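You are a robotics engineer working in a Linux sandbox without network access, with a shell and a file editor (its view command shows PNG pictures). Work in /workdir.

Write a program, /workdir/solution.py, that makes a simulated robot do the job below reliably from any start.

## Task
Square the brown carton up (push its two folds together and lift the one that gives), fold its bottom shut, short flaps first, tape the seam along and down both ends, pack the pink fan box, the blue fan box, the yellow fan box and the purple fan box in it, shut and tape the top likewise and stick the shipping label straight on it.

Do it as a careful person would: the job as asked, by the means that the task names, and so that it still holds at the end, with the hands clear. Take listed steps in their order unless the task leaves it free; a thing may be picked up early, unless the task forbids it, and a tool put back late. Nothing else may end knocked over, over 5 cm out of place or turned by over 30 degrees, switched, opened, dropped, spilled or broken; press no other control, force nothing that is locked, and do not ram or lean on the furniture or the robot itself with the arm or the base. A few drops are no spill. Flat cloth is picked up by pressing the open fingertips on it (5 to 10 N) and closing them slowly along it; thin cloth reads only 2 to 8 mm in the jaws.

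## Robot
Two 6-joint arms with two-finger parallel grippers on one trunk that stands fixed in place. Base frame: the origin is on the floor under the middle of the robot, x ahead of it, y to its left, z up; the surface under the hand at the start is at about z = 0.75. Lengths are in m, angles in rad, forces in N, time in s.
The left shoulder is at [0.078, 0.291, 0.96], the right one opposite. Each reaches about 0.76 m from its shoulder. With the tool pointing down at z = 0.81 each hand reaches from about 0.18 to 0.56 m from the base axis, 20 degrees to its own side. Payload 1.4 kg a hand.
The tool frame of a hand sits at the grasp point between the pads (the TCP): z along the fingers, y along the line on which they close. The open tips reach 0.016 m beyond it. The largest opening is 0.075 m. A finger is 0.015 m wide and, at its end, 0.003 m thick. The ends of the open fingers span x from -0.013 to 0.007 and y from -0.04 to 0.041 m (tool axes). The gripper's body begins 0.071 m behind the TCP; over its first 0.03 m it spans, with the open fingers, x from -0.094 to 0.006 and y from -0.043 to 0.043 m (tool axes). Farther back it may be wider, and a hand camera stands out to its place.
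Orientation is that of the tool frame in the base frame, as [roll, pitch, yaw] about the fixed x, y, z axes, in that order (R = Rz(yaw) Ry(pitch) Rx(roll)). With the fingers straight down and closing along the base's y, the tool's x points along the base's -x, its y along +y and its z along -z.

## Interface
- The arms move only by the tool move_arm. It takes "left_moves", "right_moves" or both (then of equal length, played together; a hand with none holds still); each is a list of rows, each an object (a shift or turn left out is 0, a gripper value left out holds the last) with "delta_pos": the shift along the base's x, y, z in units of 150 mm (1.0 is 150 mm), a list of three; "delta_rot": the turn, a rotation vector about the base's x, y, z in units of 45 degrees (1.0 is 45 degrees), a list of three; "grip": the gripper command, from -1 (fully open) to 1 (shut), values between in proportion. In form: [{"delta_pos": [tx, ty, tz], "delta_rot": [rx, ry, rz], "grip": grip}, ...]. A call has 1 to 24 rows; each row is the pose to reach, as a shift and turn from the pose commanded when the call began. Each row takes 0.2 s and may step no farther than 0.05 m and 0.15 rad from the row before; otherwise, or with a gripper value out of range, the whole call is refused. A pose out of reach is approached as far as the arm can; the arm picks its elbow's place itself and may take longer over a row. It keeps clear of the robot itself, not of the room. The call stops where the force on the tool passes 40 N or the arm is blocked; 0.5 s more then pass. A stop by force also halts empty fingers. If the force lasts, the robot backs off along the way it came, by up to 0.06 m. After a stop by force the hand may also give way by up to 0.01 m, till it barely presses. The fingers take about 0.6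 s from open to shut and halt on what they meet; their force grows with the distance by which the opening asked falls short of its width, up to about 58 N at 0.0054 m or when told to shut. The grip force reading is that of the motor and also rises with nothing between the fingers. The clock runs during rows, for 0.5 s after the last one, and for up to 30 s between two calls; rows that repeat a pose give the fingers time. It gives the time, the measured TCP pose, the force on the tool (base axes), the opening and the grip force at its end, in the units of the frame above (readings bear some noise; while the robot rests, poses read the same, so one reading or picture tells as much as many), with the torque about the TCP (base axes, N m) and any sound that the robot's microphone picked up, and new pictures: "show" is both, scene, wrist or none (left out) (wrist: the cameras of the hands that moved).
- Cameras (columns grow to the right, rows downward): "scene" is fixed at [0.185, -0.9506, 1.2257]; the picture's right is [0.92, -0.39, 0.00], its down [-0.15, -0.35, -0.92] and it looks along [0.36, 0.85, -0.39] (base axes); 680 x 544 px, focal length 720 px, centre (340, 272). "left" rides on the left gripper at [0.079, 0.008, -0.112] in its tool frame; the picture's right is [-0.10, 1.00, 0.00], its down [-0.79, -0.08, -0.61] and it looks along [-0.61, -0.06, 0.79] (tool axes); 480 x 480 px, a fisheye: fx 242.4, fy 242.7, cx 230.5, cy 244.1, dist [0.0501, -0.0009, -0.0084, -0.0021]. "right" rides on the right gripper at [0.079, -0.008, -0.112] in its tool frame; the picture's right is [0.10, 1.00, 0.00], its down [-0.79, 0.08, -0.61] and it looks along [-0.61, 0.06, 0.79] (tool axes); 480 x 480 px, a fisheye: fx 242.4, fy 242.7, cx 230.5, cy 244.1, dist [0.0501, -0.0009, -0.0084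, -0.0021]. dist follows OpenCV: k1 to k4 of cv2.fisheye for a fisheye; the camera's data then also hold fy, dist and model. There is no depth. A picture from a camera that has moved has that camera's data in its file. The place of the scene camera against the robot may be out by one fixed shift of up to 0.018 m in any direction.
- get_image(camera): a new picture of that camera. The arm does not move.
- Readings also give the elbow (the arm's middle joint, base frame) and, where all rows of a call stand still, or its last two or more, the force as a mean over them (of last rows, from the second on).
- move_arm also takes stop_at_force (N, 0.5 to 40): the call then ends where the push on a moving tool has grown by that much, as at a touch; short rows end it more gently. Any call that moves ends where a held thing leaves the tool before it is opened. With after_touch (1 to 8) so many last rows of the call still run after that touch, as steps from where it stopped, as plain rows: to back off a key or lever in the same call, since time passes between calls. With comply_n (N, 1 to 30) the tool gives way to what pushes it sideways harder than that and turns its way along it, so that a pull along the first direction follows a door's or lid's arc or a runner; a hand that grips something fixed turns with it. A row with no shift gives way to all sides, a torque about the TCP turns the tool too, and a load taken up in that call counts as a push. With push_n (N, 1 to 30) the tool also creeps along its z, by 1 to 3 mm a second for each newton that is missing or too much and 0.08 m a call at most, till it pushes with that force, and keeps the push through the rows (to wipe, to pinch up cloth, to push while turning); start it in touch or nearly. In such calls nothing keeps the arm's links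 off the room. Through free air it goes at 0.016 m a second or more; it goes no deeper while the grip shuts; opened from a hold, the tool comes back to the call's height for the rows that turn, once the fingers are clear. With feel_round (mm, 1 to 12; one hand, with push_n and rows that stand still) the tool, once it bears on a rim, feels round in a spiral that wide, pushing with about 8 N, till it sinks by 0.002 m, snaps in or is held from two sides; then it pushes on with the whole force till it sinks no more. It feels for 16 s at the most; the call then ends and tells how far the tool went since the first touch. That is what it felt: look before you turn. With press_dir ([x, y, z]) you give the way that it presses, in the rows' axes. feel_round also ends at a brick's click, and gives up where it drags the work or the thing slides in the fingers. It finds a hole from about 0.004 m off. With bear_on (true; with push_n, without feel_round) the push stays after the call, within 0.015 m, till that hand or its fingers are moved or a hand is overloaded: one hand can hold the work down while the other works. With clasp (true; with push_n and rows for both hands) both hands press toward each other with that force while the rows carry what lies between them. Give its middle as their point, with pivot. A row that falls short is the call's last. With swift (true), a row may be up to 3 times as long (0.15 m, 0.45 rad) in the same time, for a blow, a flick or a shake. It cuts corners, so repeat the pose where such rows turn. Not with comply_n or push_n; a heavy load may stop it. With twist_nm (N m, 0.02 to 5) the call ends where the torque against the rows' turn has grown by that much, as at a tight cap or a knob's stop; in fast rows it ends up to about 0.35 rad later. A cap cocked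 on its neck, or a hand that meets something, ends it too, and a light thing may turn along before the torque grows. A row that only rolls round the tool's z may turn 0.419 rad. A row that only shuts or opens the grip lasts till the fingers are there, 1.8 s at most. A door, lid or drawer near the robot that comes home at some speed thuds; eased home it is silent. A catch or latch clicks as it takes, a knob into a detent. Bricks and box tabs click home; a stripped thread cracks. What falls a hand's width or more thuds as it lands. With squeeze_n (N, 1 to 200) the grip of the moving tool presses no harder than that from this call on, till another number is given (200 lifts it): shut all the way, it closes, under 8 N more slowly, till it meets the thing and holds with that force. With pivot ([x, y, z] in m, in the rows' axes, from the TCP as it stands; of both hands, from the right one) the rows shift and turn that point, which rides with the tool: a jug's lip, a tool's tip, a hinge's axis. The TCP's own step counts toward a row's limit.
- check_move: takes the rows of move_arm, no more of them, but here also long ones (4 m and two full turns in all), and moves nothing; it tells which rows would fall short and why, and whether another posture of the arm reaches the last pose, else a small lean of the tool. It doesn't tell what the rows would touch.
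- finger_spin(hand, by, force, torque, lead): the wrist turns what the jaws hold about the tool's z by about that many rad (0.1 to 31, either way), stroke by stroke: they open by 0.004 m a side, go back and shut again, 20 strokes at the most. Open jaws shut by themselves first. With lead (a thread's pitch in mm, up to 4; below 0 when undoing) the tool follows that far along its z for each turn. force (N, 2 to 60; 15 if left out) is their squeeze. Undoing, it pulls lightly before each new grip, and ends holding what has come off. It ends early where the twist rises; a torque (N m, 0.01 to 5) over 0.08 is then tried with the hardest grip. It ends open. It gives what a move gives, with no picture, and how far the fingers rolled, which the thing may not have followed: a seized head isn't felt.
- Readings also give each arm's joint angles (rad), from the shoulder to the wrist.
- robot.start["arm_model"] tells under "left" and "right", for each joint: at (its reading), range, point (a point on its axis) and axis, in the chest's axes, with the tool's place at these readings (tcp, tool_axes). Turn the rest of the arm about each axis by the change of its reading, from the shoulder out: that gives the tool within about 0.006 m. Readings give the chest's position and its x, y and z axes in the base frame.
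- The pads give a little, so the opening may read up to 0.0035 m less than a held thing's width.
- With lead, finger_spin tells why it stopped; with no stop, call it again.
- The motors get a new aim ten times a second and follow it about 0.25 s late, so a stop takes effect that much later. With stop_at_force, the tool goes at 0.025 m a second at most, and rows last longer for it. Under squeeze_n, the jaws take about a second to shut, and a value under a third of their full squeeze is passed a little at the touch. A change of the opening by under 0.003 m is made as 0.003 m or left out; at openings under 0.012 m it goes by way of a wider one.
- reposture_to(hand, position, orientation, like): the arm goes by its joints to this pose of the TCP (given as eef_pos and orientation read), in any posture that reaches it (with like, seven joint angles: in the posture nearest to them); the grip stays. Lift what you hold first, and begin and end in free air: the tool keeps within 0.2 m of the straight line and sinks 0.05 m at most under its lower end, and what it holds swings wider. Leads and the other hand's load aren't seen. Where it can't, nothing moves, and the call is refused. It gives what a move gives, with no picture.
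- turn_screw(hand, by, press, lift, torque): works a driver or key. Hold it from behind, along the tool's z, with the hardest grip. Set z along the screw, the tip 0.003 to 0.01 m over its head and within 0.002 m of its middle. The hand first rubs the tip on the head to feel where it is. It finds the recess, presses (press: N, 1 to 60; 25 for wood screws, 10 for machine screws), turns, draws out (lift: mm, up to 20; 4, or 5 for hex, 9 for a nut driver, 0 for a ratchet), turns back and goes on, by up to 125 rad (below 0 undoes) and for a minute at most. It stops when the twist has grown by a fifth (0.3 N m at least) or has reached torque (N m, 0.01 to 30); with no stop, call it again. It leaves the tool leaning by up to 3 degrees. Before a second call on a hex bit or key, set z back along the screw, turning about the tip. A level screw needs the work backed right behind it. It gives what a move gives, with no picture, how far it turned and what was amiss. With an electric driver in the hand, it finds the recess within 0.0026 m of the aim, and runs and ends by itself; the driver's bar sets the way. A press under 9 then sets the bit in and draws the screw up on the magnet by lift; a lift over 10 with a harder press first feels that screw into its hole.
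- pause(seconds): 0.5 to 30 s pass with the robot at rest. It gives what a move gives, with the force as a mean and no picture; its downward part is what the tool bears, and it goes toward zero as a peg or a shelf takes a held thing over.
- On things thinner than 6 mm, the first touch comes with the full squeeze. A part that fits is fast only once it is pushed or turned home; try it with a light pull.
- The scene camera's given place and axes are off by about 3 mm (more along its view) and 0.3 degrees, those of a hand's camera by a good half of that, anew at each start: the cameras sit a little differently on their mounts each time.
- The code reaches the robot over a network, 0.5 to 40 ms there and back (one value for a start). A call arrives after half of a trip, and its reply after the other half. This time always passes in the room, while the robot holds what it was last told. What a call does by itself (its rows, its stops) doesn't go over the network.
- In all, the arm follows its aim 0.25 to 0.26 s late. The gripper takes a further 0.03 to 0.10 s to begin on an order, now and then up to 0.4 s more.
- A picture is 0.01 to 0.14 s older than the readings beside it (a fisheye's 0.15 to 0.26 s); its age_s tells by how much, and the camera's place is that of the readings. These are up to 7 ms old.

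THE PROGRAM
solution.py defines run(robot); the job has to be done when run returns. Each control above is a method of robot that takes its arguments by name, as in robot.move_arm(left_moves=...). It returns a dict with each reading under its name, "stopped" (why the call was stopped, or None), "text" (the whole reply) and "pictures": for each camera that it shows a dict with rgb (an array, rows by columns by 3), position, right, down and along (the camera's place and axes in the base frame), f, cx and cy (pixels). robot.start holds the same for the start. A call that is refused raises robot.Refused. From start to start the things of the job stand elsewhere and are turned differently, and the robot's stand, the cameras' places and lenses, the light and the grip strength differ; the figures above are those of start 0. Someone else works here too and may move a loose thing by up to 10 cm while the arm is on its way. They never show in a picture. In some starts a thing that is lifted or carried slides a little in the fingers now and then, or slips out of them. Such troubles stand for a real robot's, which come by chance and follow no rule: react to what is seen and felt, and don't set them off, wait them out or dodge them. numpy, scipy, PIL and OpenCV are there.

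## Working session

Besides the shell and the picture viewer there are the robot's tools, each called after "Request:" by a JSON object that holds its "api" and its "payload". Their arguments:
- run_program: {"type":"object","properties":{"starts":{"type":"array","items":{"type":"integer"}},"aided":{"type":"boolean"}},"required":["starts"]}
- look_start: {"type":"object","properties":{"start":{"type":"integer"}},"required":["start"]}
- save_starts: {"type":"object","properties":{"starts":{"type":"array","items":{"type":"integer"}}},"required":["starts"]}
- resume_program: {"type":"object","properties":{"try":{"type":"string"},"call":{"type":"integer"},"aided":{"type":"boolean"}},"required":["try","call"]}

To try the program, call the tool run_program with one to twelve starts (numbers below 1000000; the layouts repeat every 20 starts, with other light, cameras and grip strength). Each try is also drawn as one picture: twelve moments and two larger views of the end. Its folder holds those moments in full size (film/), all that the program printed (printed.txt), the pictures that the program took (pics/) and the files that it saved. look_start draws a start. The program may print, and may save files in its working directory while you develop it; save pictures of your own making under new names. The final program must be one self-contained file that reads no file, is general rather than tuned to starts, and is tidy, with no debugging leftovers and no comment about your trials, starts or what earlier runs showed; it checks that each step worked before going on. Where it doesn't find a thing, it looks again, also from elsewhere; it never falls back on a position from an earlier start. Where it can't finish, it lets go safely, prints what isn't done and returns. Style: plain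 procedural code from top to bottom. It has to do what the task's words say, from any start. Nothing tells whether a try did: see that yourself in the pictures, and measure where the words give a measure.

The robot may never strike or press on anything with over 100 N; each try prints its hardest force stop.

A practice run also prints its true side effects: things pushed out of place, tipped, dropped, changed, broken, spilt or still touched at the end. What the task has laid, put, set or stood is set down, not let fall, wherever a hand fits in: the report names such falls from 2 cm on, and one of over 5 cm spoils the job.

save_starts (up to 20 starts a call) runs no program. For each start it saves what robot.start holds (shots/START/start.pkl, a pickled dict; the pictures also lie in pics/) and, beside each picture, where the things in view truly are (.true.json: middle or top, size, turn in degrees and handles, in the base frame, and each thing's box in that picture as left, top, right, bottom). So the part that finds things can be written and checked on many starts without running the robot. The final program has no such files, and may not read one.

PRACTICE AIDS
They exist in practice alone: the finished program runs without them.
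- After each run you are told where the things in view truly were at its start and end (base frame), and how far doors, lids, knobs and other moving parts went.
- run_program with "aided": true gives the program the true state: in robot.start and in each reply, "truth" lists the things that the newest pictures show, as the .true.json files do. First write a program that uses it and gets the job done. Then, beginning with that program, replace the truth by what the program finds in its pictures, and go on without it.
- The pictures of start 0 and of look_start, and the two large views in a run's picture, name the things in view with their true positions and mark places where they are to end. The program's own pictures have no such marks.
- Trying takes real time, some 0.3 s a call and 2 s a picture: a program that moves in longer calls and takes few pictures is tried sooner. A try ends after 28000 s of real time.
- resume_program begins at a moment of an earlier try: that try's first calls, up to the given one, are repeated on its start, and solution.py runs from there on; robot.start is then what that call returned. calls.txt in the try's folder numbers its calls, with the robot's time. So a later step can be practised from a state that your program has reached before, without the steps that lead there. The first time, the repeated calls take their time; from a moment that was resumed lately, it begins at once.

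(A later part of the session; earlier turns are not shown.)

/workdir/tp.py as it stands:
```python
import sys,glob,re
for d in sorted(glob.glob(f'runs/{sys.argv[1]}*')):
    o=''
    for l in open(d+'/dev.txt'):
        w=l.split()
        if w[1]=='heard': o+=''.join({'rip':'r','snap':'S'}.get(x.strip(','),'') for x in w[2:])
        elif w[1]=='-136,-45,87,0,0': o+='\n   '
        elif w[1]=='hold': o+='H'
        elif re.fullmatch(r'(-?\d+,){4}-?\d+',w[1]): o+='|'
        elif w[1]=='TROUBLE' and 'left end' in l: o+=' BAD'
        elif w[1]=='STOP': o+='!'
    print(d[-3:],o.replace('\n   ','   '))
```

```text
truly, parts that move: brown carton back wall turns from 90 (shut) to 0 (open) degrees: 178 at the start, 45 to 178 on the way, 92.3 at the end; brown carton back bottom flap turns from 90 (shut) to 0 (open) degrees: 0 at the start, -0.3 to 90.4 on the way, 90 at the end; brown carton back top flap turns from 90 (shut) to 0 (open) degrees: 0 at the start, -0.7 to 90.3 on the way, 90.2 at the end; brown carton left wall turns from 90 (shut) to 0 (open) degrees: 2 at the start, 2 to 135 on the way, 87.7 at the end; brown carton front bottom flap turns from 90 (shut) to 0 (open) degrees: 0 at the start, 0 to 90.3 on the way, 90 at the end; brown carton front top flap turns from 90 (shut) to 0 (open) degrees: 0 at the start, -107.9 to 90.3 on the way, 90.2 at the end; brown carton left bottom flap turns from 90 (shut) to 0 (open) degrees: 0 at the start, 0 to 150 on the way, 89.7 at the end; brown carton left top flap turns from 90 (shut) to 0 (open) degrees: 0 at the start, 0 to 97.5 on the way, 90 at the end
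Trouble: the gun is off its way
Trouble: the tape has parted
Trouble: the tape has parted

start 124: the program ran to its end; ended at 1664 s after 848 calls; force stops 0; side effects: none; picture: runs/069_start124/film.png
truly, at the start (base frame, m): brown carton middle [0.428, 0.013, 0.752], turned -91.0 degrees; pink fan box middle [0.398, 0.213, 0.77], turned 1.0 degrees; brown carton inside top [0.384, 0.014, 0.838], turned -91.0 degrees; blue fan box middle [0.551, 0.199, 0.77], turned 1.0 degrees; yellow fan box middle [0.678, 0.098, 0.77], turned -98.0 degrees; purple fan box middle [0.611, 0.278, 0.77], turned 176.0 degrees; shipping label middle [0.774, -0.289, 0.825], turned -117.0 degrees; brown carton back bottom flap middle [0.332, -0.155, 0.762], turned to 0.0 degrees (shut 90.0, open 0.0); brown carton right bottom flap middle [0.335, -0.19, 0.755], turned to -0.0 degrees (shut 90.0, open 0.0); brown carton front bottom flap middle [0.334, 0.015, 0.752], turned to 0.0 degrees (shut 90.0, open 0.0); brown carton back wall middle [0.426, -0.157, 0.762], turned to 178.0 degrees (shut 90.0, open 0.0); brown carton left bottom flap middle [0.339, 0.05, 0.759], turned to 0.0 degrees (shut 90.0, open 0.0); brown carton left wall middle [0.429, 0.048, 0.759], turned to 2.0 degrees (shut 90.0, open 0.0); brown carton back top flap middle [0.52, -0.158, 0.762], turned to 0.0 degrees (shut 90.0, open 0.0); brown carton front top flap middle [0.522, 0.012, 0.752], turned to 0.0 degrees (shut 90.0, open 0.0); brown carton left top flap middle [0.519, 0.047, 0.759], turned to 0.0 degrees (shut 90.0, open 0.0)
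truly, at the end (base frame, m): brown carton middle [0.349, -0.222, 0.802], turned 132.0 degrees; shipping label middle [0.774, -0.289, 0.825], turned -117.0 degrees; brown carton back top flap middle [0.442, -0.131, 0.853], turned to 90.3 degrees (shut 90.0, open 0.0); brown carton right top flap middle [0.361, -0.102, 0.849], turned to 90.2 degrees (shut 90.0, open 0.0); brown carton front top flap middle [0.382, -0.193, 0.853], turned to 90.3 degrees (shut 90.0, open 0.0); brown carton left top flap middle [0.463, -0.222, 0.849], turned to 90.0 degrees (shut 90.0, open 0.0); brown carton back wall middle [0.475, -0.102, 0.802], turned to 92.3 degrees (shut 90.0, open 0.0); brown carton right wall middle [0.331, -0.071, 0.802], turned to 87.7 degrees (shut 90.0, open 0.0); brown carton left wall middle [0.493, -0.253, 0.802], turned to 87.7 degrees (shut 90.0, open 0.0); brown carton back bottom flap middle [0.442, -0.131, 0.752], turned to 90.0 degrees (shut 90.0, open 0.0); brown carton front bottom flap middle [0.382, -0.193, 0.752], turned to 90.0 degrees (shut 90.0, open 0.0); red tape gun middle [0.342, -0.505, 0.779], turned 32.0 degrees
truly, parts that move: brown carton back bottom flap turns from 90 (shut) to 0 (open) degrees: 0 at the start, -2.6 to 90.5 on the way, 90 at the end; brown carton right bottom flap turns from 90 (shut) to 0 (open) degrees: -0 at the start, -0 to 163.6 on the way, 89.7 at the end; brown carton front bottom flap turns from 90 (shut) to 0 (open) degrees: 0 at the start, -2.5 to 90.4 on the way, 90 at the end; brown carton back wall turns from 90 (shut) to 0 (open) degrees: 178 at the start, 45 to 178 on the way, 92.3 at the end; brown carton left bottom flap turns from 90 (shut) to 0 (open) degrees: 0 at the start, 0 to 149.6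 on the way, 89.7 at the end; brown carton left wall turns from 90 (shut) to 0 (open) degrees: 2 at the start, 2 to 135 on the way, 87.7 at the end; brown carton back top flap turns from 90 (shut) to 0 (open) degrees: 0 at the start, -0.7 to 90.3 on the way, 90.3 at the end; brown carton front top flap turns from 90 (shut) to 0 (open) degrees: 0 at the start, -108.1 to 90.3 on the way, 90.3 at the end
Trouble: failed to tape the left end of the carton
Trouble: failed to move the right arm
Trouble: failed to move the right arm

start 126: the program ran to its end; ended at 1510 s after 755 calls; force stops 0; side effects: none; picture: runs/069_start126/film.png
truly, at the start (base frame, m): brown carton middle [0.337, -0.079, 0.752], turned -85.0 degrees; pink fan box middle [0.331, 0.144, 0.77], turned -5.0 degrees; brown carton inside top [0.292, -0.082, 0.838], turned -85.0 degrees; blue fan box middle [0.328, 0.228, 0.77], turned -10.0 degrees; yellow fan box middle [0.494, 0.122, 0.77], turned -5.0 degrees; purple fan box middle [0.477, 0.219, 0.77], turned -3.0 degrees; shipping label middle [0.64, -0.327, 0.825], turned -85.0 degrees; brown carton front bottom flap middle [0.243, -0.087, 0.752], turned to 0.0 degrees (shut 90.0, open 0.0); brown carton back wall middle [0.351, -0.248, 0.762], turned to 178.0 degrees (shut 90.0, open 0.0); brown carton left wall middle [0.334, -0.044, 0.759], turned to 2.0 degrees (shut 90.0, open 0.0); brown carton back bottom flap middle [0.257, -0.256, 0.762], turned to 0.0 degrees (shut 90.0, open 0.0); brown carton left bottom flap middle [0.244, -0.051, 0.759], turned to 0.0 degrees (shut 90.0, open 0.0); brown carton right wall middle [0.354, -0.283, 0.755], turned to 2.0 degrees (shut 90.0, open 0.0); brown carton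 right bottom flap middle [0.264, -0.291, 0.755], turned to -0.0 degrees (shut 90.0, open 0.0); brown carton front top flap middle [0.43, -0.071, 0.752], turned to 0.0 degrees (shut 90.0, open 0.0); brown carton back top flap middle [0.444, -0.24, 0.762], turned to 0.0 degrees (shut 90.0, open 0.0)
truly, at the end (base frame, m): brown carton middle [0.359, -0.222, 0.802], turned 130.0 degrees; brown carton inside top [0.425, -0.166, 0.758], turned 130.0 degrees; shipping label middle [0.39, -0.182, 0.855], turned -140.0 degrees; red tape gun middle [0.398, -0.456, 0.779], turned 20.0 degrees; brown carton front top flap middle [0.392, -0.194, 0.853], turned to 90.2 degrees (shut 90.0, open 0.0); brown carton left top flap middle [0.473, -0.224, 0.849], turned to 89.9 degrees (shut 90.0, open 0.0); brown carton left wall middle [0.502, -0.256, 0.802], turned to 87.7 degrees (shut 90.0, open 0.0); small pink plug middle [0.275, -0.714, 0.754], turned 0.0 degrees; small black plug middle [0.319, -0.714, 0.754], turned 0.0 degrees; small white plug middle [0.363, -0.714, 0.754], turned 0.0 degrees; brown carton front bottom flap middle [0.392, -0.194, 0.752], turned to 90.0 degrees (shut 90.0, open 0.0); small purple plug middle [0.407, -0.714, 0.754], turned 0.0 degrees; brown carton back top flap middle [0.454, -0.133, 0.853], turned to 90.0 degrees (shut 90.0, open 0.0); brown carton right top flap middle [0.373, -0.102, 0.849], turned to 90.7 degrees (shut 90.0, open 0.0); white test fan middle [0.548, -0.71, 0.804], turned -180.0 degrees; brown carton right wall middle [0.344, -0.071, 0.802], turned to 87.7 degrees (shut 90.0, open 0.0)
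truly, parts that move: brown carton front bottom flap turns from 90 (shut) to 0 (open) degrees: 0 at the start, -2.4 to 90.4 on the way, 90 at the end; brown carton back wall turns from 90 (shut) to 0 (open) degrees: 178 at the start, 45 to 178 on the way, 92.3 at the end; brown carton left wall turns from 90 (shut) to 0 (open) degrees: 2 at the start, 2 to 135 on the way, 87.7 at the end; brown carton back bottom flap turns from 90 (shut) to 0 (open) degrees: 0 at the start, -2.6 to 90.5 on the way, 90 at the end; brown carton left bottom flap turns from 90 (shut) to 0 (open) degrees: 0 at the start, 0 to 149.6 on the way, 89.8 at the end; brown carton right wall turns from 90 (shut) to 0 (open) degrees: 2 at the start, 2 to 135 on the way, 87.7 at the end; brown carton right bottom flap turns from 90 (shut) to 0 (open) degrees: -0 at the start, -0 to 165.2 on the way, 89.7 at the end; brown carton front top flap turns from 90 (shut) to 0 (open) degrees: 0 at the start, -107 to 90.3 on the way, 90.2 at the end

start 129: the program ran to its end; ended at 1958 s after 1010 calls; force stops 0; side effects: none; picture: runs/069_start129/film.png
truly, at the start (base frame, m): brown carton middle [0.34, -0.085, 0.752], turned -68.0 degrees; pink fan box middle [0.429, 0.137, 0.77], turned 171.0 degrees; brown carton inside top [0.299, -0.101, 0.838], turned -68.0 degrees; blue fan box middle [0.276, 0.166, 0.77], turned -23.0 degrees; yellow fan box middle [0.56, 0.081, 0.77], turned -71.0 degrees; purple fan box middle [0.553, 0.249, 0.77], turned -45.0 degrees; shipping label middle [0.68, -0.321, 0.825], turned -119.0 degrees; brown carton left bottom flap middle [0.244, -0.086, 0.759], turned to 0.0 degrees (shut 90.0, open 0.0); brown carton front bottom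 flap middle [0.253, -0.12, 0.752], turned to 0.0 degrees (shut 90.0, open 0.0); brown carton left wall middle [0.327, -0.052, 0.759], turned to 2.0 degrees (shut 90.0, open 0.0); brown carton back bottom flap middle [0.317, -0.277, 0.762], turned to 0.0 degrees (shut 90.0, open 0.0); brown carton back wall middle [0.404, -0.242, 0.762], turned to 178.0 degrees (shut 90.0, open 0.0); brown carton left top flap middle [0.411, -0.019, 0.759], turned to 0.0 degrees (shut 90.0, open 0.0); brown carton front top flap middle [0.427, -0.05, 0.752], turned to 0.0 degrees (shut 90.0, open 0.0); brown carton right bottom flap middle [0.333, -0.309, 0.755], turned to -0.0 degrees (shut 90.0, open 0.0); brown carton back top flap middle [0.491, -0.208, 0.762], turned to 0.0 degrees (shut 90.0, open 0.0)
truly, at the end (base frame, m): brown carton middle [0.342, -0.204, 0.802], turned 126.0 degrees; shipping label middle [0.68, -0.321, 0.825], turned -119.0 degrees; brown carton front top flap middle [0.377, -0.178, 0.853], turned to 90.2 degrees (shut 90.0, open 0.0); brown carton left top flap middle [0.456, -0.214, 0.849], turned to 89.9 degrees (shut 90.0, open 0.0); brown carton back top flap middle [0.443, -0.121, 0.853], turned to 90.2 degrees (shut 90.0, open 0.0); brown carton right top flap middle [0.365, -0.085, 0.849], turned to 90.1 degrees (shut 90.0, open 0.0); brown carton left wall middle [0.483, -0.247, 0.802], turned to 87.7 degrees (shut 90.0, open 0.0); brown carton back wall middle [0.478, -0.095, 0.802], turned to 92.3 degrees (shut 90.0, open 0.0); brown carton right wall middle [0.338, -0.052, 0.802], turned to 87.7 degrees (shut 90.0, open 0.0); brown carton front bottom flap middle [0.377, -0.178, 0.752], turned to 90.0 degrees (shut 90.0, open 0.0); red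 tape gun middle [0.29, -0.54, 0.779], turned 35.0 degrees; label feeder middle [0.703, -0.334, 0.787], turned -119.0 degrees
truly, parts that move: brown carton left bottom flap turns from 90 (shut) to 0 (open) degrees: 0 at the start, 0 to 148.5 on the way, 89.8 at the end; brown carton front bottom flap turns from 90 (shut) to 0 (open) degrees: 0 at the start, -1.6 to 90.4 on the way, 90 at the end; brown carton left wall turns from 90 (shut) to 0 (open) degrees: 2 at the start, 2 to 135 on the way, 87.7 at the end; brown carton back bottom flap turns from 90 (shut) to 0 (open) degrees: 0 at the start, -1.7 to 90.5 on the way, 90 at the end; brown carton back wall turns from 90 (shut) to 0 (open) degrees: 178 at the start, 45 to 178 on the way, 92.3 at the end; brown carton left top flap turns from 90 (shut) to 0 (open) degrees: 0 at the start, 0 to 97.5 on the way, 89.9 at the end; brown carton front top flap turns from 90 (shut) to 0 (open) degrees: 0 at the start, -110.5 to 90.3 on the way, 90.2 at the end; brown carton right bottom flap turns from 90 (shut) to 0 (open) degrees: -0 at the start, -0 to 165 on the way, 89.7 at the end
Trouble: failed to tape the left end of the carton
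Trouble: failed to tape the left end of the carton
Trouble: failed to tape the left end of the carton
Trouble: the tape has parted

start 131: the program ran to its end; ended at 952 s after 540 calls; force stops 0; side effects: none; picture: runs/069_start131/film.png
truly, at the start (base frame, m): brown carton middle [0.409, 0.025, 0.752], turned -57.0 degrees; pink fan box middle [0.342, 0.241, 0.77], turned 30.0 degrees; brown carton inside top [0.371, 0.001, 0.838], turned -57.0 degrees; blue fan box middle [0.366, 0.363, 0.77], turned -3.0 degrees; yellow fan box middle [0.633, 0.202, 0.77], turned -143.0 degrees; purple fan box middle [0.509, 0.319, 0.77], turned 3.0 degrees; shipping label middle [0.743, -0.209, 0.825], turned -74.0 degrees; brown carton left bottom flap middle [0.314, 0.006, 0.759], turned to 0.0 degrees (shut 90.0, open 0.0); brown carton front bottom flap middle [0.33, -0.026, 0.752], turned to 0.0 degrees (shut 90.0, open 0.0); brown carton left wall middle [0.39, 0.055, 0.759], turned to 2.0 degrees (shut 90.0, open 0.0); brown carton back bottom flap middle [0.422, -0.169, 0.762], turned to 0.0 degrees (shut 90.0, open 0.0); brown carton right bottom flap middle [0.444, -0.196, 0.755], turned to -0.0 degrees (shut 90.0, open 0.0); brown carton back wall middle [0.501, -0.118, 0.762], turned to 178.0 degrees (shut 90.0, open 0.0); brown carton left top flap middle [0.466, 0.103, 0.759], turned to 0.0 degrees (shut 90.0, open 0.0); brown carton front top flap middle [0.488, 0.076, 0.752], turned to 0.0 degrees (shut 90.0, open 0.0); brown carton right wall middle [0.52, -0.148, 0.755], turned to 2.0 degrees (shut 90.0, open 0.0)
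truly, at the end (base frame, m): brown carton middle [0.337, -0.206, 0.886], turned -54.0 degrees; pink fan box middle [0.303, 0.278, 0.77], turned 32.0 degrees; brown carton inside top [0.407, -0.155, 0.931], turned -54.0 degrees; blue fan box middle [0.366, 0.363, 0.77], turned -3.0 degrees; yellow fan box middle [0.633, 0.202, 0.77], turned -143.0 degrees; purple fan box middle [0.509, 0.319, 0.77], turned 3.0 degrees; shipping label middle [0.743, -0.209, 0.825], turned -74.0 degrees; brown carton front bottom flap middle [0.371, -0.181, 0.937], turned to 90.3 degrees (shut 90.0, open 0.0); brown carton left bottom flap middle [0.361, -0.094, 0.931], turned to 93.0 degrees (shut 90.0, open 0.0); brown carton back bottom flap middle [0.445, -0.133, 0.937], turned to 90.5 degrees (shut 90.0, open 0.0); brown carton right bottom flap middle [0.456, -0.22, 0.925], turned to 100.7 degrees (shut 90.0, open 0.0); brown carton left wall middle [0.336, -0.059, 0.886], turned to 88.2 degrees (shut 90.0, open 0.0); brown carton back wall middle [0.48, -0.108, 0.886], turned to 91.8 degrees (shut 90.0, open 0.0); brown carton right wall middle [0.48, -0.255, 0.886], turned to 88.2 degrees (shut 90.0, open 0.0); brown carton front top flap middle [0.338, -0.206, 0.793], turned to 1.6 degrees (shut 90.0, open 0.0); brown carton left top flap middle [0.336, -0.059, 0.797], turned to 0.1 degrees (shut 90.0, open 0.0)
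truly, parts that move: brown carton left bottom flap turns from 90 (shut) to 0 (open) degrees: 0 at the start, 0 to 148.4 on the way, 93 at the end; brown carton front bottom flap turns from 90 (shut) to 0 (open) degrees: 0 at the start, 0 to 90.4 on the way, 90.3 at the end; brown carton left wall turns from 90 (shut) to 0 (open) degrees: 2 at the start, 2 to 134.6 on the way, 88.2 at the end; brown carton back bottom flap turns from 90 (shut) to 0 (open) degrees: 0 at the start, 0 to 90.6 on the way, 90.5 at the end; brown carton right bottom flap turns from 90 (shut) to 0 (open) degrees: -0 at the start, -0.1 to 165.1 on the way, 100.7 at the end; brown carton back wall turns from 90 (shut) to 0 (open) degrees: 178 at the start, 45.4 to 178 on the way, 91.8 at the end; brown carton left top flap turns from 90 (shut) to 0 (open) degrees: 0 at the start, 0 to 0.1 on the way, 0.1 at the end; brown carton front top flap turns from 90 (shut) to 0 (open) degrees: 0 at the start, -2.4 to 2.6 on the way, 1.6 at the end
Trouble: the gun is off its way
Trouble: the gun is off its way
Trouble: the gun is off its way
```

```bash
cd /workdir; python3 tp.py 069; cat > tl.sh <<'E'
#!/bin/bash
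for d in runs/$1*; do echo -n "${d: -3}: "; grep -h "^#[0-9]* \(tape\|lean\|TROUB\|STOP\|== 12\)" $d/dev.txt | cut -d' ' -f2- | sed 's/^lean \([0-9]*\) \([0-9-]*\).*/\n  \1>\2/; s/tape \(.\)[a-z]* /\1/; s/STOP stopped in row \([0-9]*\) (\(.\)[^:]*: the \(....\).*/STOP\1\2-\3/; s/TROUBLE \(.\{16\}\).* \([a-z_]*:[0-9]*\) \([a-z_]*:[0-9]*\)$/T:\1 \2/; s/== 12.*/TOP/' | tr '\n' ' ' ; echo; done
E
chmod +x tl.sh; ./tl.sh 069
```

```text
120 !|r|r||r|Hrrrrrr||r|||S||| BAD|r|r||r|Hrrrrrr||r|||S||| BAD!|r|r||r|Hrrrrrr||r|||S||| BAD
121 |r|r||r|Hrrrrrr||r|||S||| BAD|r|r||r|Hrrrrrrr||r|||S||| BAD|r|r||r|Hrrrrrr||r||r|S||||r|Sr||r|Hrrrrrr||r||Sr|S||||rSr|Sr||r|H!rrrrrr||r|||SrS||||rSr|Sr||r|Hrrrrrr||r|||SrS|||
123 |r|r||r|Hrrrrrrr||r|r||S||||r|S|r|Sr||r|Hrrrrrr||r|rSr||S||||rSr|Sr|r|r|Hrrrrr||Sr|||S|||
124 |r|r||r|Hrrrrrr||r|||rS||||r|r||rr|Hrrrrrr||r||Sr|S||| BAD
126 |r|r||r|Hrrrrrr||r|||rS||||r|r||r|Hrrrrrr||r|r||S|||
129 ||rr||r|Hrrrrrr||r|||S||| BAD|r|r||r|Hrrrrrrr||r|r|r|S||||r|r||r|Hrrrrrr||r|||S||| BAD|r|r||r|Hrrrrrr||r|||S||| BAD|r|Srr||r|Hrrrrrr||r||Sr|S|||
131 ||rr|!r!S|r|r|!r!S|r|r|!rS
147 |r|r||r|Hrrrrrr||r|||S||| BAD||rr||r|Hrrrrrr||r|||S||| BAD|r|r||r|Hrrrrrr||r|||S|||! BAD
154 |r|r||r|H!!!S|r|r||r|Hrrrrrr|||||S||| BAD||rr||r|H!!!S
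156 
120: STOP5l-held    14>12 s100 l62 l62 l62 T:failed to tleft  seal:1860    14>13 s100 l62 l62 l62 T:failed to tleft  seal:1860 STOP6r-held    14>13 s100 l62 l62 l62 T:failed to tleft  seal:1860 
121:    20>21 s100 l50 l50 l50 T:failed to tleft  seal:1860    20>21 s100 l50 l50 l50 T:failed to tleft  seal:1860    20>21 s100 l100 r6 r62 r100 TOP    20>20 TROUBLE the hparted seal:1859    20>20 STOP7l-arm  TROUBLE the hparted seal:1859    20>20 TROUBLE the hparted seal:1859 
123:    14>13 s100 l100 r56 r100 TOP    14>12 T:the gun is off i tape_seam:1801    14>16 TROUBLE the hparted seal:1859    14>11 TROUBLE the hparted seal:1859 
124:    20>20 s100 l100 r12 r100 TOP    14>13 s100 l50 l56 l62 T:failed to tleft  seal:1860 T:failed to move t fetch:1075 T:failed to move t fetch:1075 
126:    20>18 s100 l100 r12 r100 TOP    20>18 s100 l100 r100 
129:    20>19 s100 l56 l56 l56 T:failed to tleft  seal:1860    20>19 s100 l100 r19 r100 TOP    20>19 s100 l50 l56 l62 T:failed to tleft  seal:1860    20>20 s100 l62 l62 l62 T:failed to tleft  seal:1860    20>20 TROUBLE the hparted seal:1859 
131:    14>11 STOP21r-arm  T:the gun is off i tape_seam:1804 STOP5r-arm     14>14 STOP21r-arm  T:the gun is off i tape_seam:1804 STOP5r-arm     14>14 STOP21r-arm  T:the gun is off i tape_seam:1804 
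147:    20>21 s100 l62 l62 l62 T:failed to tleft  seal:1860    14>14 s100 l62 l62 l62 T:failed to tleft  seal:1860    14>15 STOP20r-held s100 l62 l62 l62 T:failed to tleft  seal:1860 
154:    14>13 STOP7l-arm  STOP5l-arm  STOP4l-arm  T:failed to steady tape_seam:1806    14>13 s100 l0 l0 l0 T:failed to tleft  seal:1860    14>13 STOP7l-arm  STOP5l-arm  STOP4l-arm  T:failed to steady tape_seam:1806 
156: T:there is no room square_up:1342 T:there is no room square_up:1342 T:there is no room square_up:1342 
```

```bash
cd /workdir; cat parts/p8_tape*.py
```

```text
# ---------------------------------------------------------------- the tape gun

ROLLER = .0125
GUN_BALLS = np.array([(x, y, z, .013) for x, y in ((0, 0), (-.012, .015), (-.04, 0), (-.07, 0)) for z in (-.016, .016)]
                     + [(*(ROLL_AT + .027 * Rz(angle)[:, 0]), .03) for angle in range(0, 360, 60)]
                     + [(x, .034, 0, .017) for x in (-.22, -.255, -.29)])


def gun_load(lean, turn, tilt=0):
    R = Rx(-tilt) @ Ry(-lean) @ Rz(turn) @ DOWN
    pads = vec(-.187, .034, -.004) if turn else vec(-.205 + lean / 2000, .034, 0)
    return Record(lean=lean, **vars(load_of((pads + R @ TIP, R), GUN_BALLS, 4.3, vec(-.12, .05, 0), HANDLE[1])))


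def gun_over(carton, y, z, slope, x=0.):
    """The gun with its roller y along the seam and z over the shut flaps, and its handle rising at a slope."""
    return carton.at + carton.R @ [x, y, HINGE[FAR] + .002 + z], carton.R @ Rz(-90) @ Ry(slope) @ Rx(90)


END = HALF[1] + .002 + ROLLER
TAIL = .054
TAPE_WAY = ((-END - .02, -TAIL, 87), (-END, .025, 82), (-.05, ROLLER, 70), (0, ROLLER, 55), (.05, ROLLER, 46),
            (.1, ROLLER, 38), (END, ROLLER, 36), (END, -TAIL, 36), (END, -TAIL, 58), (END + .015, -TAIL, 36))


def gun_grasps(turn, spots):
    blocks = obstacles('gun')
    options = [grasp_option('right', gun_load(lean, turn), spots, blocks, AROUND_HANDLE)
               for lean in ((20, 14) if turn else (25, 15, 5))]
    if turn or ranked(options):
        return options
    return [grasp_option('right', gun_load(lean, 0, tilt), spots, blocks, AROUND_HANDLE) for lean, tilt in ((25, 14), (-3, 0))]


def parking_spot(gun, places, turns):
    """The best of these places to move the gun to, where the hand can then take it with each of these turns."""
    blocks, spots = obstacles('gun') + reserved(), []
    for place in places:
        spot = gun_lying(*place)
        spot.room, spot.bonus = room_for(spot, blocks), -spot.at[1] / 20
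        for turn, where in [(turn, [spot]) for turn in turns] + [(0, [gun, spot])]:
            if spot.room > 0:
                spot.room = min(spot.room, max(choice.room for choice in gun_grasps(turn, where)))
        spots.append(spot)
    return best_of(spots, 'move the gun')


def move_gun(spot):
    relocate('gun', best_of(gun_grasps(0, [things['gun'], spot]), 'grip the gun'))


def ready_gun():
    """Turns the gun on the table till the hand can take it the other way round, as taping needs."""
    for _ in attempts('turn the gun'):
        gun = things['gun']
        if gap_of(gun.blocks, reserved()) > -.01 and ranked(gun_grasps(180, [gun])):
            return
        move_gun(parking_spot(gun, product(np.arange(.22, .52, .02), np.arange(-.68, -.42, .02), range(30, 91, 10)), [180]))


def lean_on_gun(expected):
    """The gun may sag between the pads. How far the hand leans on it then shows in the size of the roll."""
    view, = snap('right')
    view.balls = view.balls[:0]

    def roll_face(x):
        p, grasp = gun_load(x[0], 180).grasp
        R = view.tool[1] @ grasp.T
        return [drum(view.tool[0] + R @ (ROLL_AT + [x[1], x[2], .025] - p), R, ROLL, 0)]

    x, match = fit(roll_face, [vec(expected, 0, 0)], [3, .003, .002], [view], [evidence(view, GUN_COLOURS)])
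    keep('inhand', [view]); say('lean', expected, I(x * [1, 1000, 1000]), '%.2f' % match, true_gun())  # dev
    return x[0] if match > .8 and abs(x[0] - expected) > 3 else expected


def take_gun():
    """Brings the gun to the carton's right end. Where it has slid in the fingers, it is laid down and taken anew."""
    for tries in attempts('take the gun'):
        ready_gun()
        choice = best_of(gun_grasps(180, [things['gun']]), 'grip the gun')
        if fetch('gun', choice, holding(choice.grip, *gun_over(things['carton'], *TAPE_WAY[0]))):
            lean = lean_on_gun(choice.grip.lean)
            arms['right'].load = arms['right'].taken.grip = gun_load(lean, 180)
            if abs(lean - choice.grip.lean) < 10 + 3 * tries:
                return
            put_back('right')


def gun_hand(*place):
    return holding(arms['right'].taken.grip, *gun_over(things['carton'], *place))


def roll(*steps):
    """Moves the gun through (y, z, slope, push along the seam, push down)."""
    way = [(*gun_hand(y, z, slope), things['carton'].R @ [0, along, -down]) for y, z, slope, along, down in steps]
    if not (arms['right'].load and move(.008, right=way)) or behind('right') > .035:
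        raise Stuck('the gun is off its way')
    lag(I(np.array(steps[-1]) * [1000, 1000, 1, 1, 1]), true_gun())  # dev


def holding_options():
    """The left fingertips on the far flap, where they steady the carton and let the gun pass."""
    carton, load = things['carton'], arms['right'].load
    gun = option('right', [gun_hand(*place) for place in TAPE_WAY[2:]], [], load.width, load)
    passing = np.array([commanded_shape('right', *at) for at in gun.poses])
    for along, turn, lean, twist in product(np.arange(-.055, .1, .035), (-115, -123, -131, -140), (52, 60, 68), (0, 30, 60)):
        at = carton.at + carton.R @ [.066, along, HINGE[FAR] + .008], carton.R @ Rz(turn) @ Ry(-lean) @ Rz(twist) @ DOWN
        choice = option('left', [shifted(at, .025 * UP), at, (*at, -12 * UP)], obstacles('carton'))
        if choice.room > 0:
            choice.room = min(choice.room, gap_between(choice.balls[1], gun.balls).min(),
                              gap_between(commanded_shape('left', *choice.poses[2]), passing).min() - APART)
        choice.hold = I(along, 1000), turn, lean, twist  # dev
        yield choice


def steady_carton():
    """The left hand leaves the seam to the gun and presses on the far flap."""
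    hold = best_of(holding_options(), 'steady the carton')
    say('hold', hold.hold, I(hold.room, 1000))  # dev
    move(.015, left=[arms['left'].goal[:2], shifted(arms['left'].goal[:2], things['carton'].R @ [0, .025, .02])])
    lag('off')  # dev
    move(.015, grip={'left': .002}, left=hold.poses[0])
    for tries in attempts('steady the carton', 3):
        if all(move(.01, left=(*hold.poses[1], -force * UP)) for force in (0, 6, 12 - 1.5 * tries)):
            return


def tape_seam():
    """Rolls the tape up the right end, along the seam and down the left end, and tips the gun there to cut it.

    Tells whether the strip stayed in one piece.
    """
    link.heard = ''
    for tries in attempts('make the tape stick', 3):
        roll((-END, -TAIL, 87, 0, 0))
        roll((-END, -TAIL, 87, 5 + tries, 0))
        roll((-END, -.01, 87, 4 + tries, 0))
        if 'rip' in link.heard:
            break
    roll((-END - .002, -.008, 87, 0, 0), (-END - .002, .025, 82, 0, 0), (-END + .025, .025, 70, 0, 0))
    roll((-END + .025, ROLLER, 70, 0, 0), (-END + .025, ROLLER, 70, 0, 9), (-END + .035, ROLLER, 73, 0, 9))
    steady_carton()
    roll((-.05, ROLLER, 70, 0, 8), (0, ROLLER, 55, 0, 7), (END - .021, ROLLER, 38, 0, 7))
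    roll((END - .019, ROLLER, 38, 0, 0), (END + .004, ROLLER, 38, 0, 0), (END + .004, -.02, 36, 0, 0))
    roll((END, -.02, 36, -4, 1))
    roll((END, -TAIL, 36, -4, 2))
    parted = 'snap' in link.heard
    for slope in (45, 55, 62):
        roll((END + max(0, .024 * sin(slope) - .011 * cos(slope) - ROLLER), -TAIL, slope, -4, 1))
    roll((END + .004, -TAIL, 55, 0, 0), (END + .015, -TAIL, 36, 0, 0))
    return not parted


def lay_gun_down():
    move(.015, left=[arms['left'].goal[:2], shifted(arms['left'].goal[:2], .03 * UP)])
    move(.015, right=gun_hand(END + .015, .03, 45, -.06))
    lag('free')  # dev
    put_back('right')


def taped(views, points):
    """The share of the points at which some view shows tape."""
    return np.any([sampled(view, cv2.dilate(evidence(view, ['orange']), np.ones((5, 5))), points) > .3 for view in views], 0).mean()


def check_tape():
    """Looks for the tape along the seam and down both ends of the carton."""
    def strip(ys, depths):
        return carton.at + np.array(list(product((-.008, .008), ys, HINGE[FAR] - depths))) @ carton.R.T

    views = see_carton()
    carton = things['carton']
    link.robot.get_image(camera='scene'); say('tape seam', I(taped(views, strip(np.linspace(-.11, .11, 16), vec(-.002))), 100))  # dev
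    if taped(views, strip(np.linspace(-.11, .11, 16), vec(-.002))) < .85:
        raise Stuck('the tape does not cover the seam')
    for hand in HANDS:
        end, views = strip([SIDE[hand] * (HALF[1] + .002)], np.linspace(.006, .034, 8)), []
        for _ in attempts('tape the %s end of the carton' % hand, 3):
            views += look(hand, strip(SIDE[hand] * vec(.04, .12), vec(0, .03)), views, 45, SIDE[hand] * carton.R[:, 1])
            keep('taped', views, end); say('tape', hand, I(taped(views, end), 100))  # dev
            if taped(views, end) > .8:
                break


def seal():
    """Tapes the flaps that the left hand holds down. Where it has had to let go, they are folded again first."""
    if not presses('left'):
        to_work(6)
        fold_long_flaps()
    see_carton()
    take_gun()
    whole = tape_seam()
    lay_gun_down()
    if not whole:
        raise Stuck('the tape has parted')
    check_tape()


def put_gun_back():
    home = link.gun_home.place
    for _ in attempts('put the gun back'):
        gun = things['gun']
        if np.linalg.norm(gun.blocks[0][0] - link.gun_home.blocks[0][0]) < .035 and abs(wrapped(gun.place[2] - home[2])) < 22:
            return
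        spots = []
        for x, y, turn in product((0, -.02, .02), (0, -.02, .02), (0, -10, 10, -20, 20)):
            spot = gun_lying(*(link.gun_home.blocks[0][0] + Rz(home[2] + turn) @ (HANDLE_AT - ROLL_AT))[:2] + [x, y], home[2] + turn)
            spot.room = min(max(choice.room for choice in gun_grasps(0, [gun, spot])), gap_of(spot.blocks, obstacles('gun')), .01)
            spot.bonus = -np.hypot(x, y) / 5 - abs(turn) / 3000
            spots.append(spot)
        move_gun(best_of(spots, 'put the gun back'))
```

```bash
cd /workdir; ./tl.sh 069 | cut -c1-220 | head -120; python3 tp.py 069; cat tl.sh tp.py g.sh f.sh
```

```text
120: STOP5l-held    14>12 s100 l62 l62 l62 T:failed to tleft  seal:1860    14>13 s100 l62 l62 l62 T:failed to tleft  seal:1860 STOP6r-held    14>13 s100 l62 l62 l62 T:failed to tleft  seal:1860 
121:    20>21 s100 l50 l50 l50 T:failed to tleft  seal:1860    20>21 s100 l50 l50 l50 T:failed to tleft  seal:1860    20>21 s100 l100 r6 r62 r100 TOP    20>20 TROUBLE the hparted seal:1859    20>20 STOP7l-arm  TROUBLE th
123:    14>13 s100 l100 r56 r100 TOP    14>12 T:the gun is off i tape_seam:1801    14>16 TROUBLE the hparted seal:1859    14>11 TROUBLE the hparted seal:1859 
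124:    20>20 s100 l100 r12 r100 TOP    14>13 s100 l50 l56 l62 T:failed to tleft  seal:1860 T:failed to move t fetch:1075 T:failed to move t fetch:1075 
126:    20>18 s100 l100 r12 r100 TOP    20>18 s100 l100 r100 
129:    20>19 s100 l56 l56 l56 T:failed to tleft  seal:1860    20>19 s100 l100 r19 r100 TOP    20>19 s100 l50 l56 l62 T:failed to tleft  seal:1860    20>20 s100 l62 l62 l62 T:failed to tleft  seal:1860    20>20 TROUBLE t
131:    14>11 STOP21r-arm  T:the gun is off i tape_seam:1804 STOP5r-arm     14>14 STOP21r-arm  T:the gun is off i tape_seam:1804 STOP5r-arm     14>14 STOP21r-arm  T:the gun is off i tape_seam:1804 
147:    20>21 s100 l62 l62 l62 T:failed to tleft  seal:1860    14>14 s100 l62 l62 l62 T:failed to tleft  seal:1860    14>15 STOP20r-held s100 l62 l62 l62 T:failed to tleft  seal:1860 
154:    14>13 STOP7l-arm  STOP5l-arm  STOP4l-arm  T:failed to steady tape_seam:1806    14>13 s100 l0 l0 l0 T:failed to tleft  seal:1860    14>13 STOP7l-arm  STOP5l-arm  STOP4l-arm  T:failed to steady tape_seam:1806 
156: T:there is no room square_up:1342 T:there is no room square_up:1342 T:there is no room square_up:1342 
120 !|r|r||r|Hrrrrrr||r|||S||| BAD|r|r||r|Hrrrrrr||r|||S||| BAD!|r|r||r|Hrrrrrr||r|||S||| BAD
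121 |r|r||r|Hrrrrrr||r|||S||| BAD|r|r||r|Hrrrrrrr||r|||S||| BAD|r|r||r|Hrrrrrr||r||r|S||||r|Sr||r|Hrrrrrr||r||Sr|S||||rSr|Sr||r|H!rrrrrr||r|||SrS||||rSr|Sr||r|Hrrrrrr||r|||SrS|||
123 |r|r||r|Hrrrrrrr||r|r||S||||r|S|r|Sr||r|Hrrrrrr||r|rSr||S||||rSr|Sr|r|r|Hrrrrr||Sr|||S|||
124 |r|r||r|Hrrrrrr||r|||rS||||r|r||rr|Hrrrrrr||r||Sr|S||| BAD
126 |r|r||r|Hrrrrrr||r|||rS||||r|r||r|Hrrrrrr||r|r||S|||
129 ||rr||r|Hrrrrrr||r|||S||| BAD|r|r||r|Hrrrrrrr||r|r|r|S||||r|r||r|Hrrrrrr||r|||S||| BAD|r|r||r|Hrrrrrr||r|||S||| BAD|r|Srr||r|Hrrrrrr||r||Sr|S|||
131 ||rr|!r!S|r|r|!r!S|r|r|!rS
147 |r|r||r|Hrrrrrr||r|||S||| BAD||rr||r|Hrrrrrr||r|||S||| BAD|r|r||r|Hrrrrrr||r|||S|||! BAD
154 |r|r||r|H!!!S|r|r||r|Hrrrrrr|||||S||| BAD||rr||r|H!!!S
156 
#!/bin/bash
for d in runs/$1*; do echo -n "${d: -3}: "; grep -h "^#[0-9]* \(tape\|lean\|TROUB\|STOP\|== 12\)" $d/dev.txt | cut -d' ' -f2- | sed 's/^lean \([0-9]*\) \([0-9-]*\).*/\n  \1>\2/; s/tape \(.\)[a-z]* /\1/; s/STOP stopped in row \([0-9]*\) (\(.\)[^:]*: the \(....\).*/STOP\1\2-\3/; s/TROUBLE \(.\{16\}\).* \([a-z_]*:[0-9]*\) \([a-z_]*:[0-9]*\)$/T:\1 \2/; s/== 12.*/TOP/' | tr '\n' ' ' ; echo; done
import sys,glob,re
for d in sorted(glob.glob(f'runs/{sys.argv[1]}*')):
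    o=''
    for l in open(d+'/dev.txt'):
        w=l.split()
        if w[1]=='heard': o+=''.join({'rip':'r','snap':'S'}.get(x.strip(','),'') for x in w[2:])
        elif w[1]=='-136,-45,87,0,0': o+='\n   '
        elif w[1]=='hold': o+='H'
        elif re.fullmatch(r'(-?\d+,){4}-?\d+',w[1]): o+='|'
        elif w[1]=='TROUBLE' and 'left end' in l: o+=' BAD'
        elif w[1]=='STOP': o+='!'
    print(d[-3:],o.replace('\n   ','   '))
#!/bin/bash
# g.sh RUNNUMBER: events and ends of all starts
for d in /workdir/runs/$1_start*; do echo "--- ${d##*/}"; awk '/ == /{s=$4} /STOP|!!|TROUBLE|FAIL|END|thud|REPLAY/{print s, $0}' $d/dev.txt | sed -E 's/; the commanded pose.*//; s/stopped in row [0-9]+ //; s/!! the [a-z]+ [a-z]+ the/!!/; s/ best_of:[0-9]+//' | cut -c1-170 | tail -${2:-8}; done
#!/bin/bash
# f.sh RUN PATTERN [ENDPATTERN]: condensed log
cat /workdir/runs/$1/dev.txt | grep -v "heard rip" | sed -E 's/ (bb|fb|lb)(9[01]|89)//g; s/ rb9.//; s/up18?[078]0? //; s/ lw8[78]//; s/ up[01] / /; s/ +/ /g' | if [ -z "$F" ]; then sed -E 's/ F [-0-9]+,[-0-9,]+ [-0-9]+,[-0-9,]+//'; else cat; fi | sed -n "/$2/,/${3:-ZZZZ}/p" | cut -c1-${W:-150}
```

```bash
cd /workdir; for s in 120 126; do echo "-- $s"; grep -n "hold " runs/069_start$s/dev.txt | head -1; awk '/ hold /{c++} c==1{print}' runs/069_start$s/dev.txt | head -22 | cut -c1-200; done
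```

```text
-- 120
97:#256 hold ('15', -131, 60, 60) 34
#256 hold ('15', -131, 60, 60) 34
#257 off d6,-3,-2 d-2,-3,-4 C 402,-158,886 y39/0 up180  bb90 fb90 lb95 lw88 rb97 F 2,-1,0 1,-1,4
#262 heard rip, rip, rip
#263 heard rip, rip, rip
#263 116,12,38,0,7 h-4,-3,-3 d-1,0,-0 d-2,-3,-4 C 402,-158,886 y39/0 up180  bb90 fb90 lb95 lw88 rb97 F 2,-0,13 1,-3,2
#264 140,-20,36,0,0 h-4,-4,-2 d-1,0,-0 d1,1,4 C 402,-158,886 y39/0 up180  bb90 fb90 lb95 lw88 rb97 F 2,-0,13 -0,-2,-4
#265 heard rip
#265 136,-20,36,-4,1 h-4,-3,-2 d-3,0,-1 d-1,-0,-0 C 402,-158,886 y39/0 up180  bb90 fb90 lb95 lw88 rb97 F 1,-1,12 -4,3,-5
#266 136,-54,36,-4,2 h-4,-2,-3 d-2,-0,-0 d-1,-2,-1 C 402,-158,886 y39/0 up180  bb90 fb90 lb94 lw88 rb97 F 1,-1,13 -2,3,-3
#267 136,-54,45,-4,1 h-3,-3,-3 d-2,-0,-0 d-1,-0,-3 C 402,-158,886 y39/0 up180  bb90 fb90 lb93 lw88 rb97 F 1,-1,12 -2,4,-5
#268 heard snap
#268 137,-54,55,-4,1 h-3,-4,-3 d-1,-0,-0 d-0,1,0 C 402,-158,886 y39/0 up180  bb90 fb90 lb93 lw88 rb97 F 2,-1,12 -3,4,-3
#269 140,-54,62,-4,1 h-3,-4,-3 d-2,-0,0 d0,2,1 C 402,-158,886 y39/0 up180  bb90 fb90 lb92 lw88 rb97 F 1,-0,14 -2,4,-5
#270 152,-54,36,0,0 h-4,-2,-4 d-1,0,-0 d-1,0,1 C 402,-158,886 y39/0 up180  bb90 fb90 lb92 lw88 rb97 F 1,0,13 -0,-1,-4
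#272 free d-2,-0,-6 d1,3,0 C 402,-158,886 y39/0 up180  bb90 fb90 lb92 lw88 rb97 F 1,0,0 -0,2,-4
#279 down gun 225,-669,30 -1,-0,3 -0,-0,-3
#283 again gun 1 0.87 1,1,1
#291 seen 395,-167,887 y38 s88 90,90,90,90 0.89 C 402,-158,886 y39/0 up180  bb90 fb90 lb92 lw88 rb97 F 1,-1,0 0,-1,-0
#292 tape seam 100
#294 tape left 62
#296 tape left 62
#298 tape left 62
-- 126
92:#239 hold ('85', -123, 68, 30) 30
#239 hold ('85', -123, 68, 30) 30
#240 off d2,-4,-3 d0,-3,-6 C 412,-162,886 y38/0 up180  bb90 fb90 lb92 lw88 rb101 F 2,-2,0 -1,1,3
#245 heard rip, rip, rip
#246 heard rip, rip, rip
#246 116,12,38,0,7 h6,4,-9 d-2,-1,-0 d1,-4,-5 C 412,-162,886 y38/0 up180 old bb90 fb90 lb92 lw88 rb101 F 0,-0,12 1,-4,0
#247 140,-20,36,0,0 h6,4,-9 d-3,-1,0 d1,-3,3 C 412,-162,886 y38/0 up180 old bb90 fb90 lb92 lw88 rb101 F -0,-0,12 0,-1,-4
#248 heard rip
#248 136,-20,36,-4,1 h7,6,-10 d-3,-1,-0 d1,-1,-0 C 412,-162,886 y38/0 up180 old bb90 fb90 lb92 lw88 rb101 F 1,-2,10 -3,6,-3
#249 136,-54,36,-4,2 h6,6,-10 d-3,-1,-0 d1,-2,-2 C 412,-162,886 y38/0 up180 old bb90 fb90 lb91 lw88 rb101 F 1,-2,11 -2,3,-3
#250 136,-54,45,-4,1 h4,7,-10 d-3,-1,-0 d1,-1,-5 C 412,-162,886 y38/0 up180 old bb90 fb90 lb91 lw88 rb101 F 0,-2,11 -2,2,-6
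#251 heard rip, snap
#251 137,-54,55,-4,1 h3,8,-10 d-1,-1,-0 d1,0,1 C 413,-162,886 y37/0 up180 old bb90 fb90 lb91 lw88 rb101 F 1,-1,11 -3,3,-4
#252 140,-54,62,-4,1 h3,8,-9 d-3,-1,-0 d2,0,3 C 413,-162,886 y37/0 up180 old bb90 fb90 lb91 lw88 rb101 F -0,-2,12 -2,5,-2
#253 152,-54,36,0,0 h8,5,-11 d-3,-1,-0 d-1,-3,0 C 413,-162,886 y37/0 up180 old bb90 fb90 lb91 lw88 rb101 F -1,-1,12 -0,0,-4
#255 free d-1,0,-7 d2,-2,-1 C 413,-162,886 y37/0 up180 old bb90 fb90 lb91 lw88 rb101 F 1,-0,-1 1,-1,-6
#262 down gun 216,-603,31 0,1,3 -0,1,-3
#266 again gun 1 0.89 1,-0,1
#274 seen 394,-160,887 y38 s88 90,90,90,90 0.85 C 414,-161,886 y38/0 up180  bb90 fb90 lb91 lw88 rb101 F 1,-1,-0 0,-0,-0
#275 tape seam 100
#277 tape left 100
#279 tape right 12
#282 tape right 100
```

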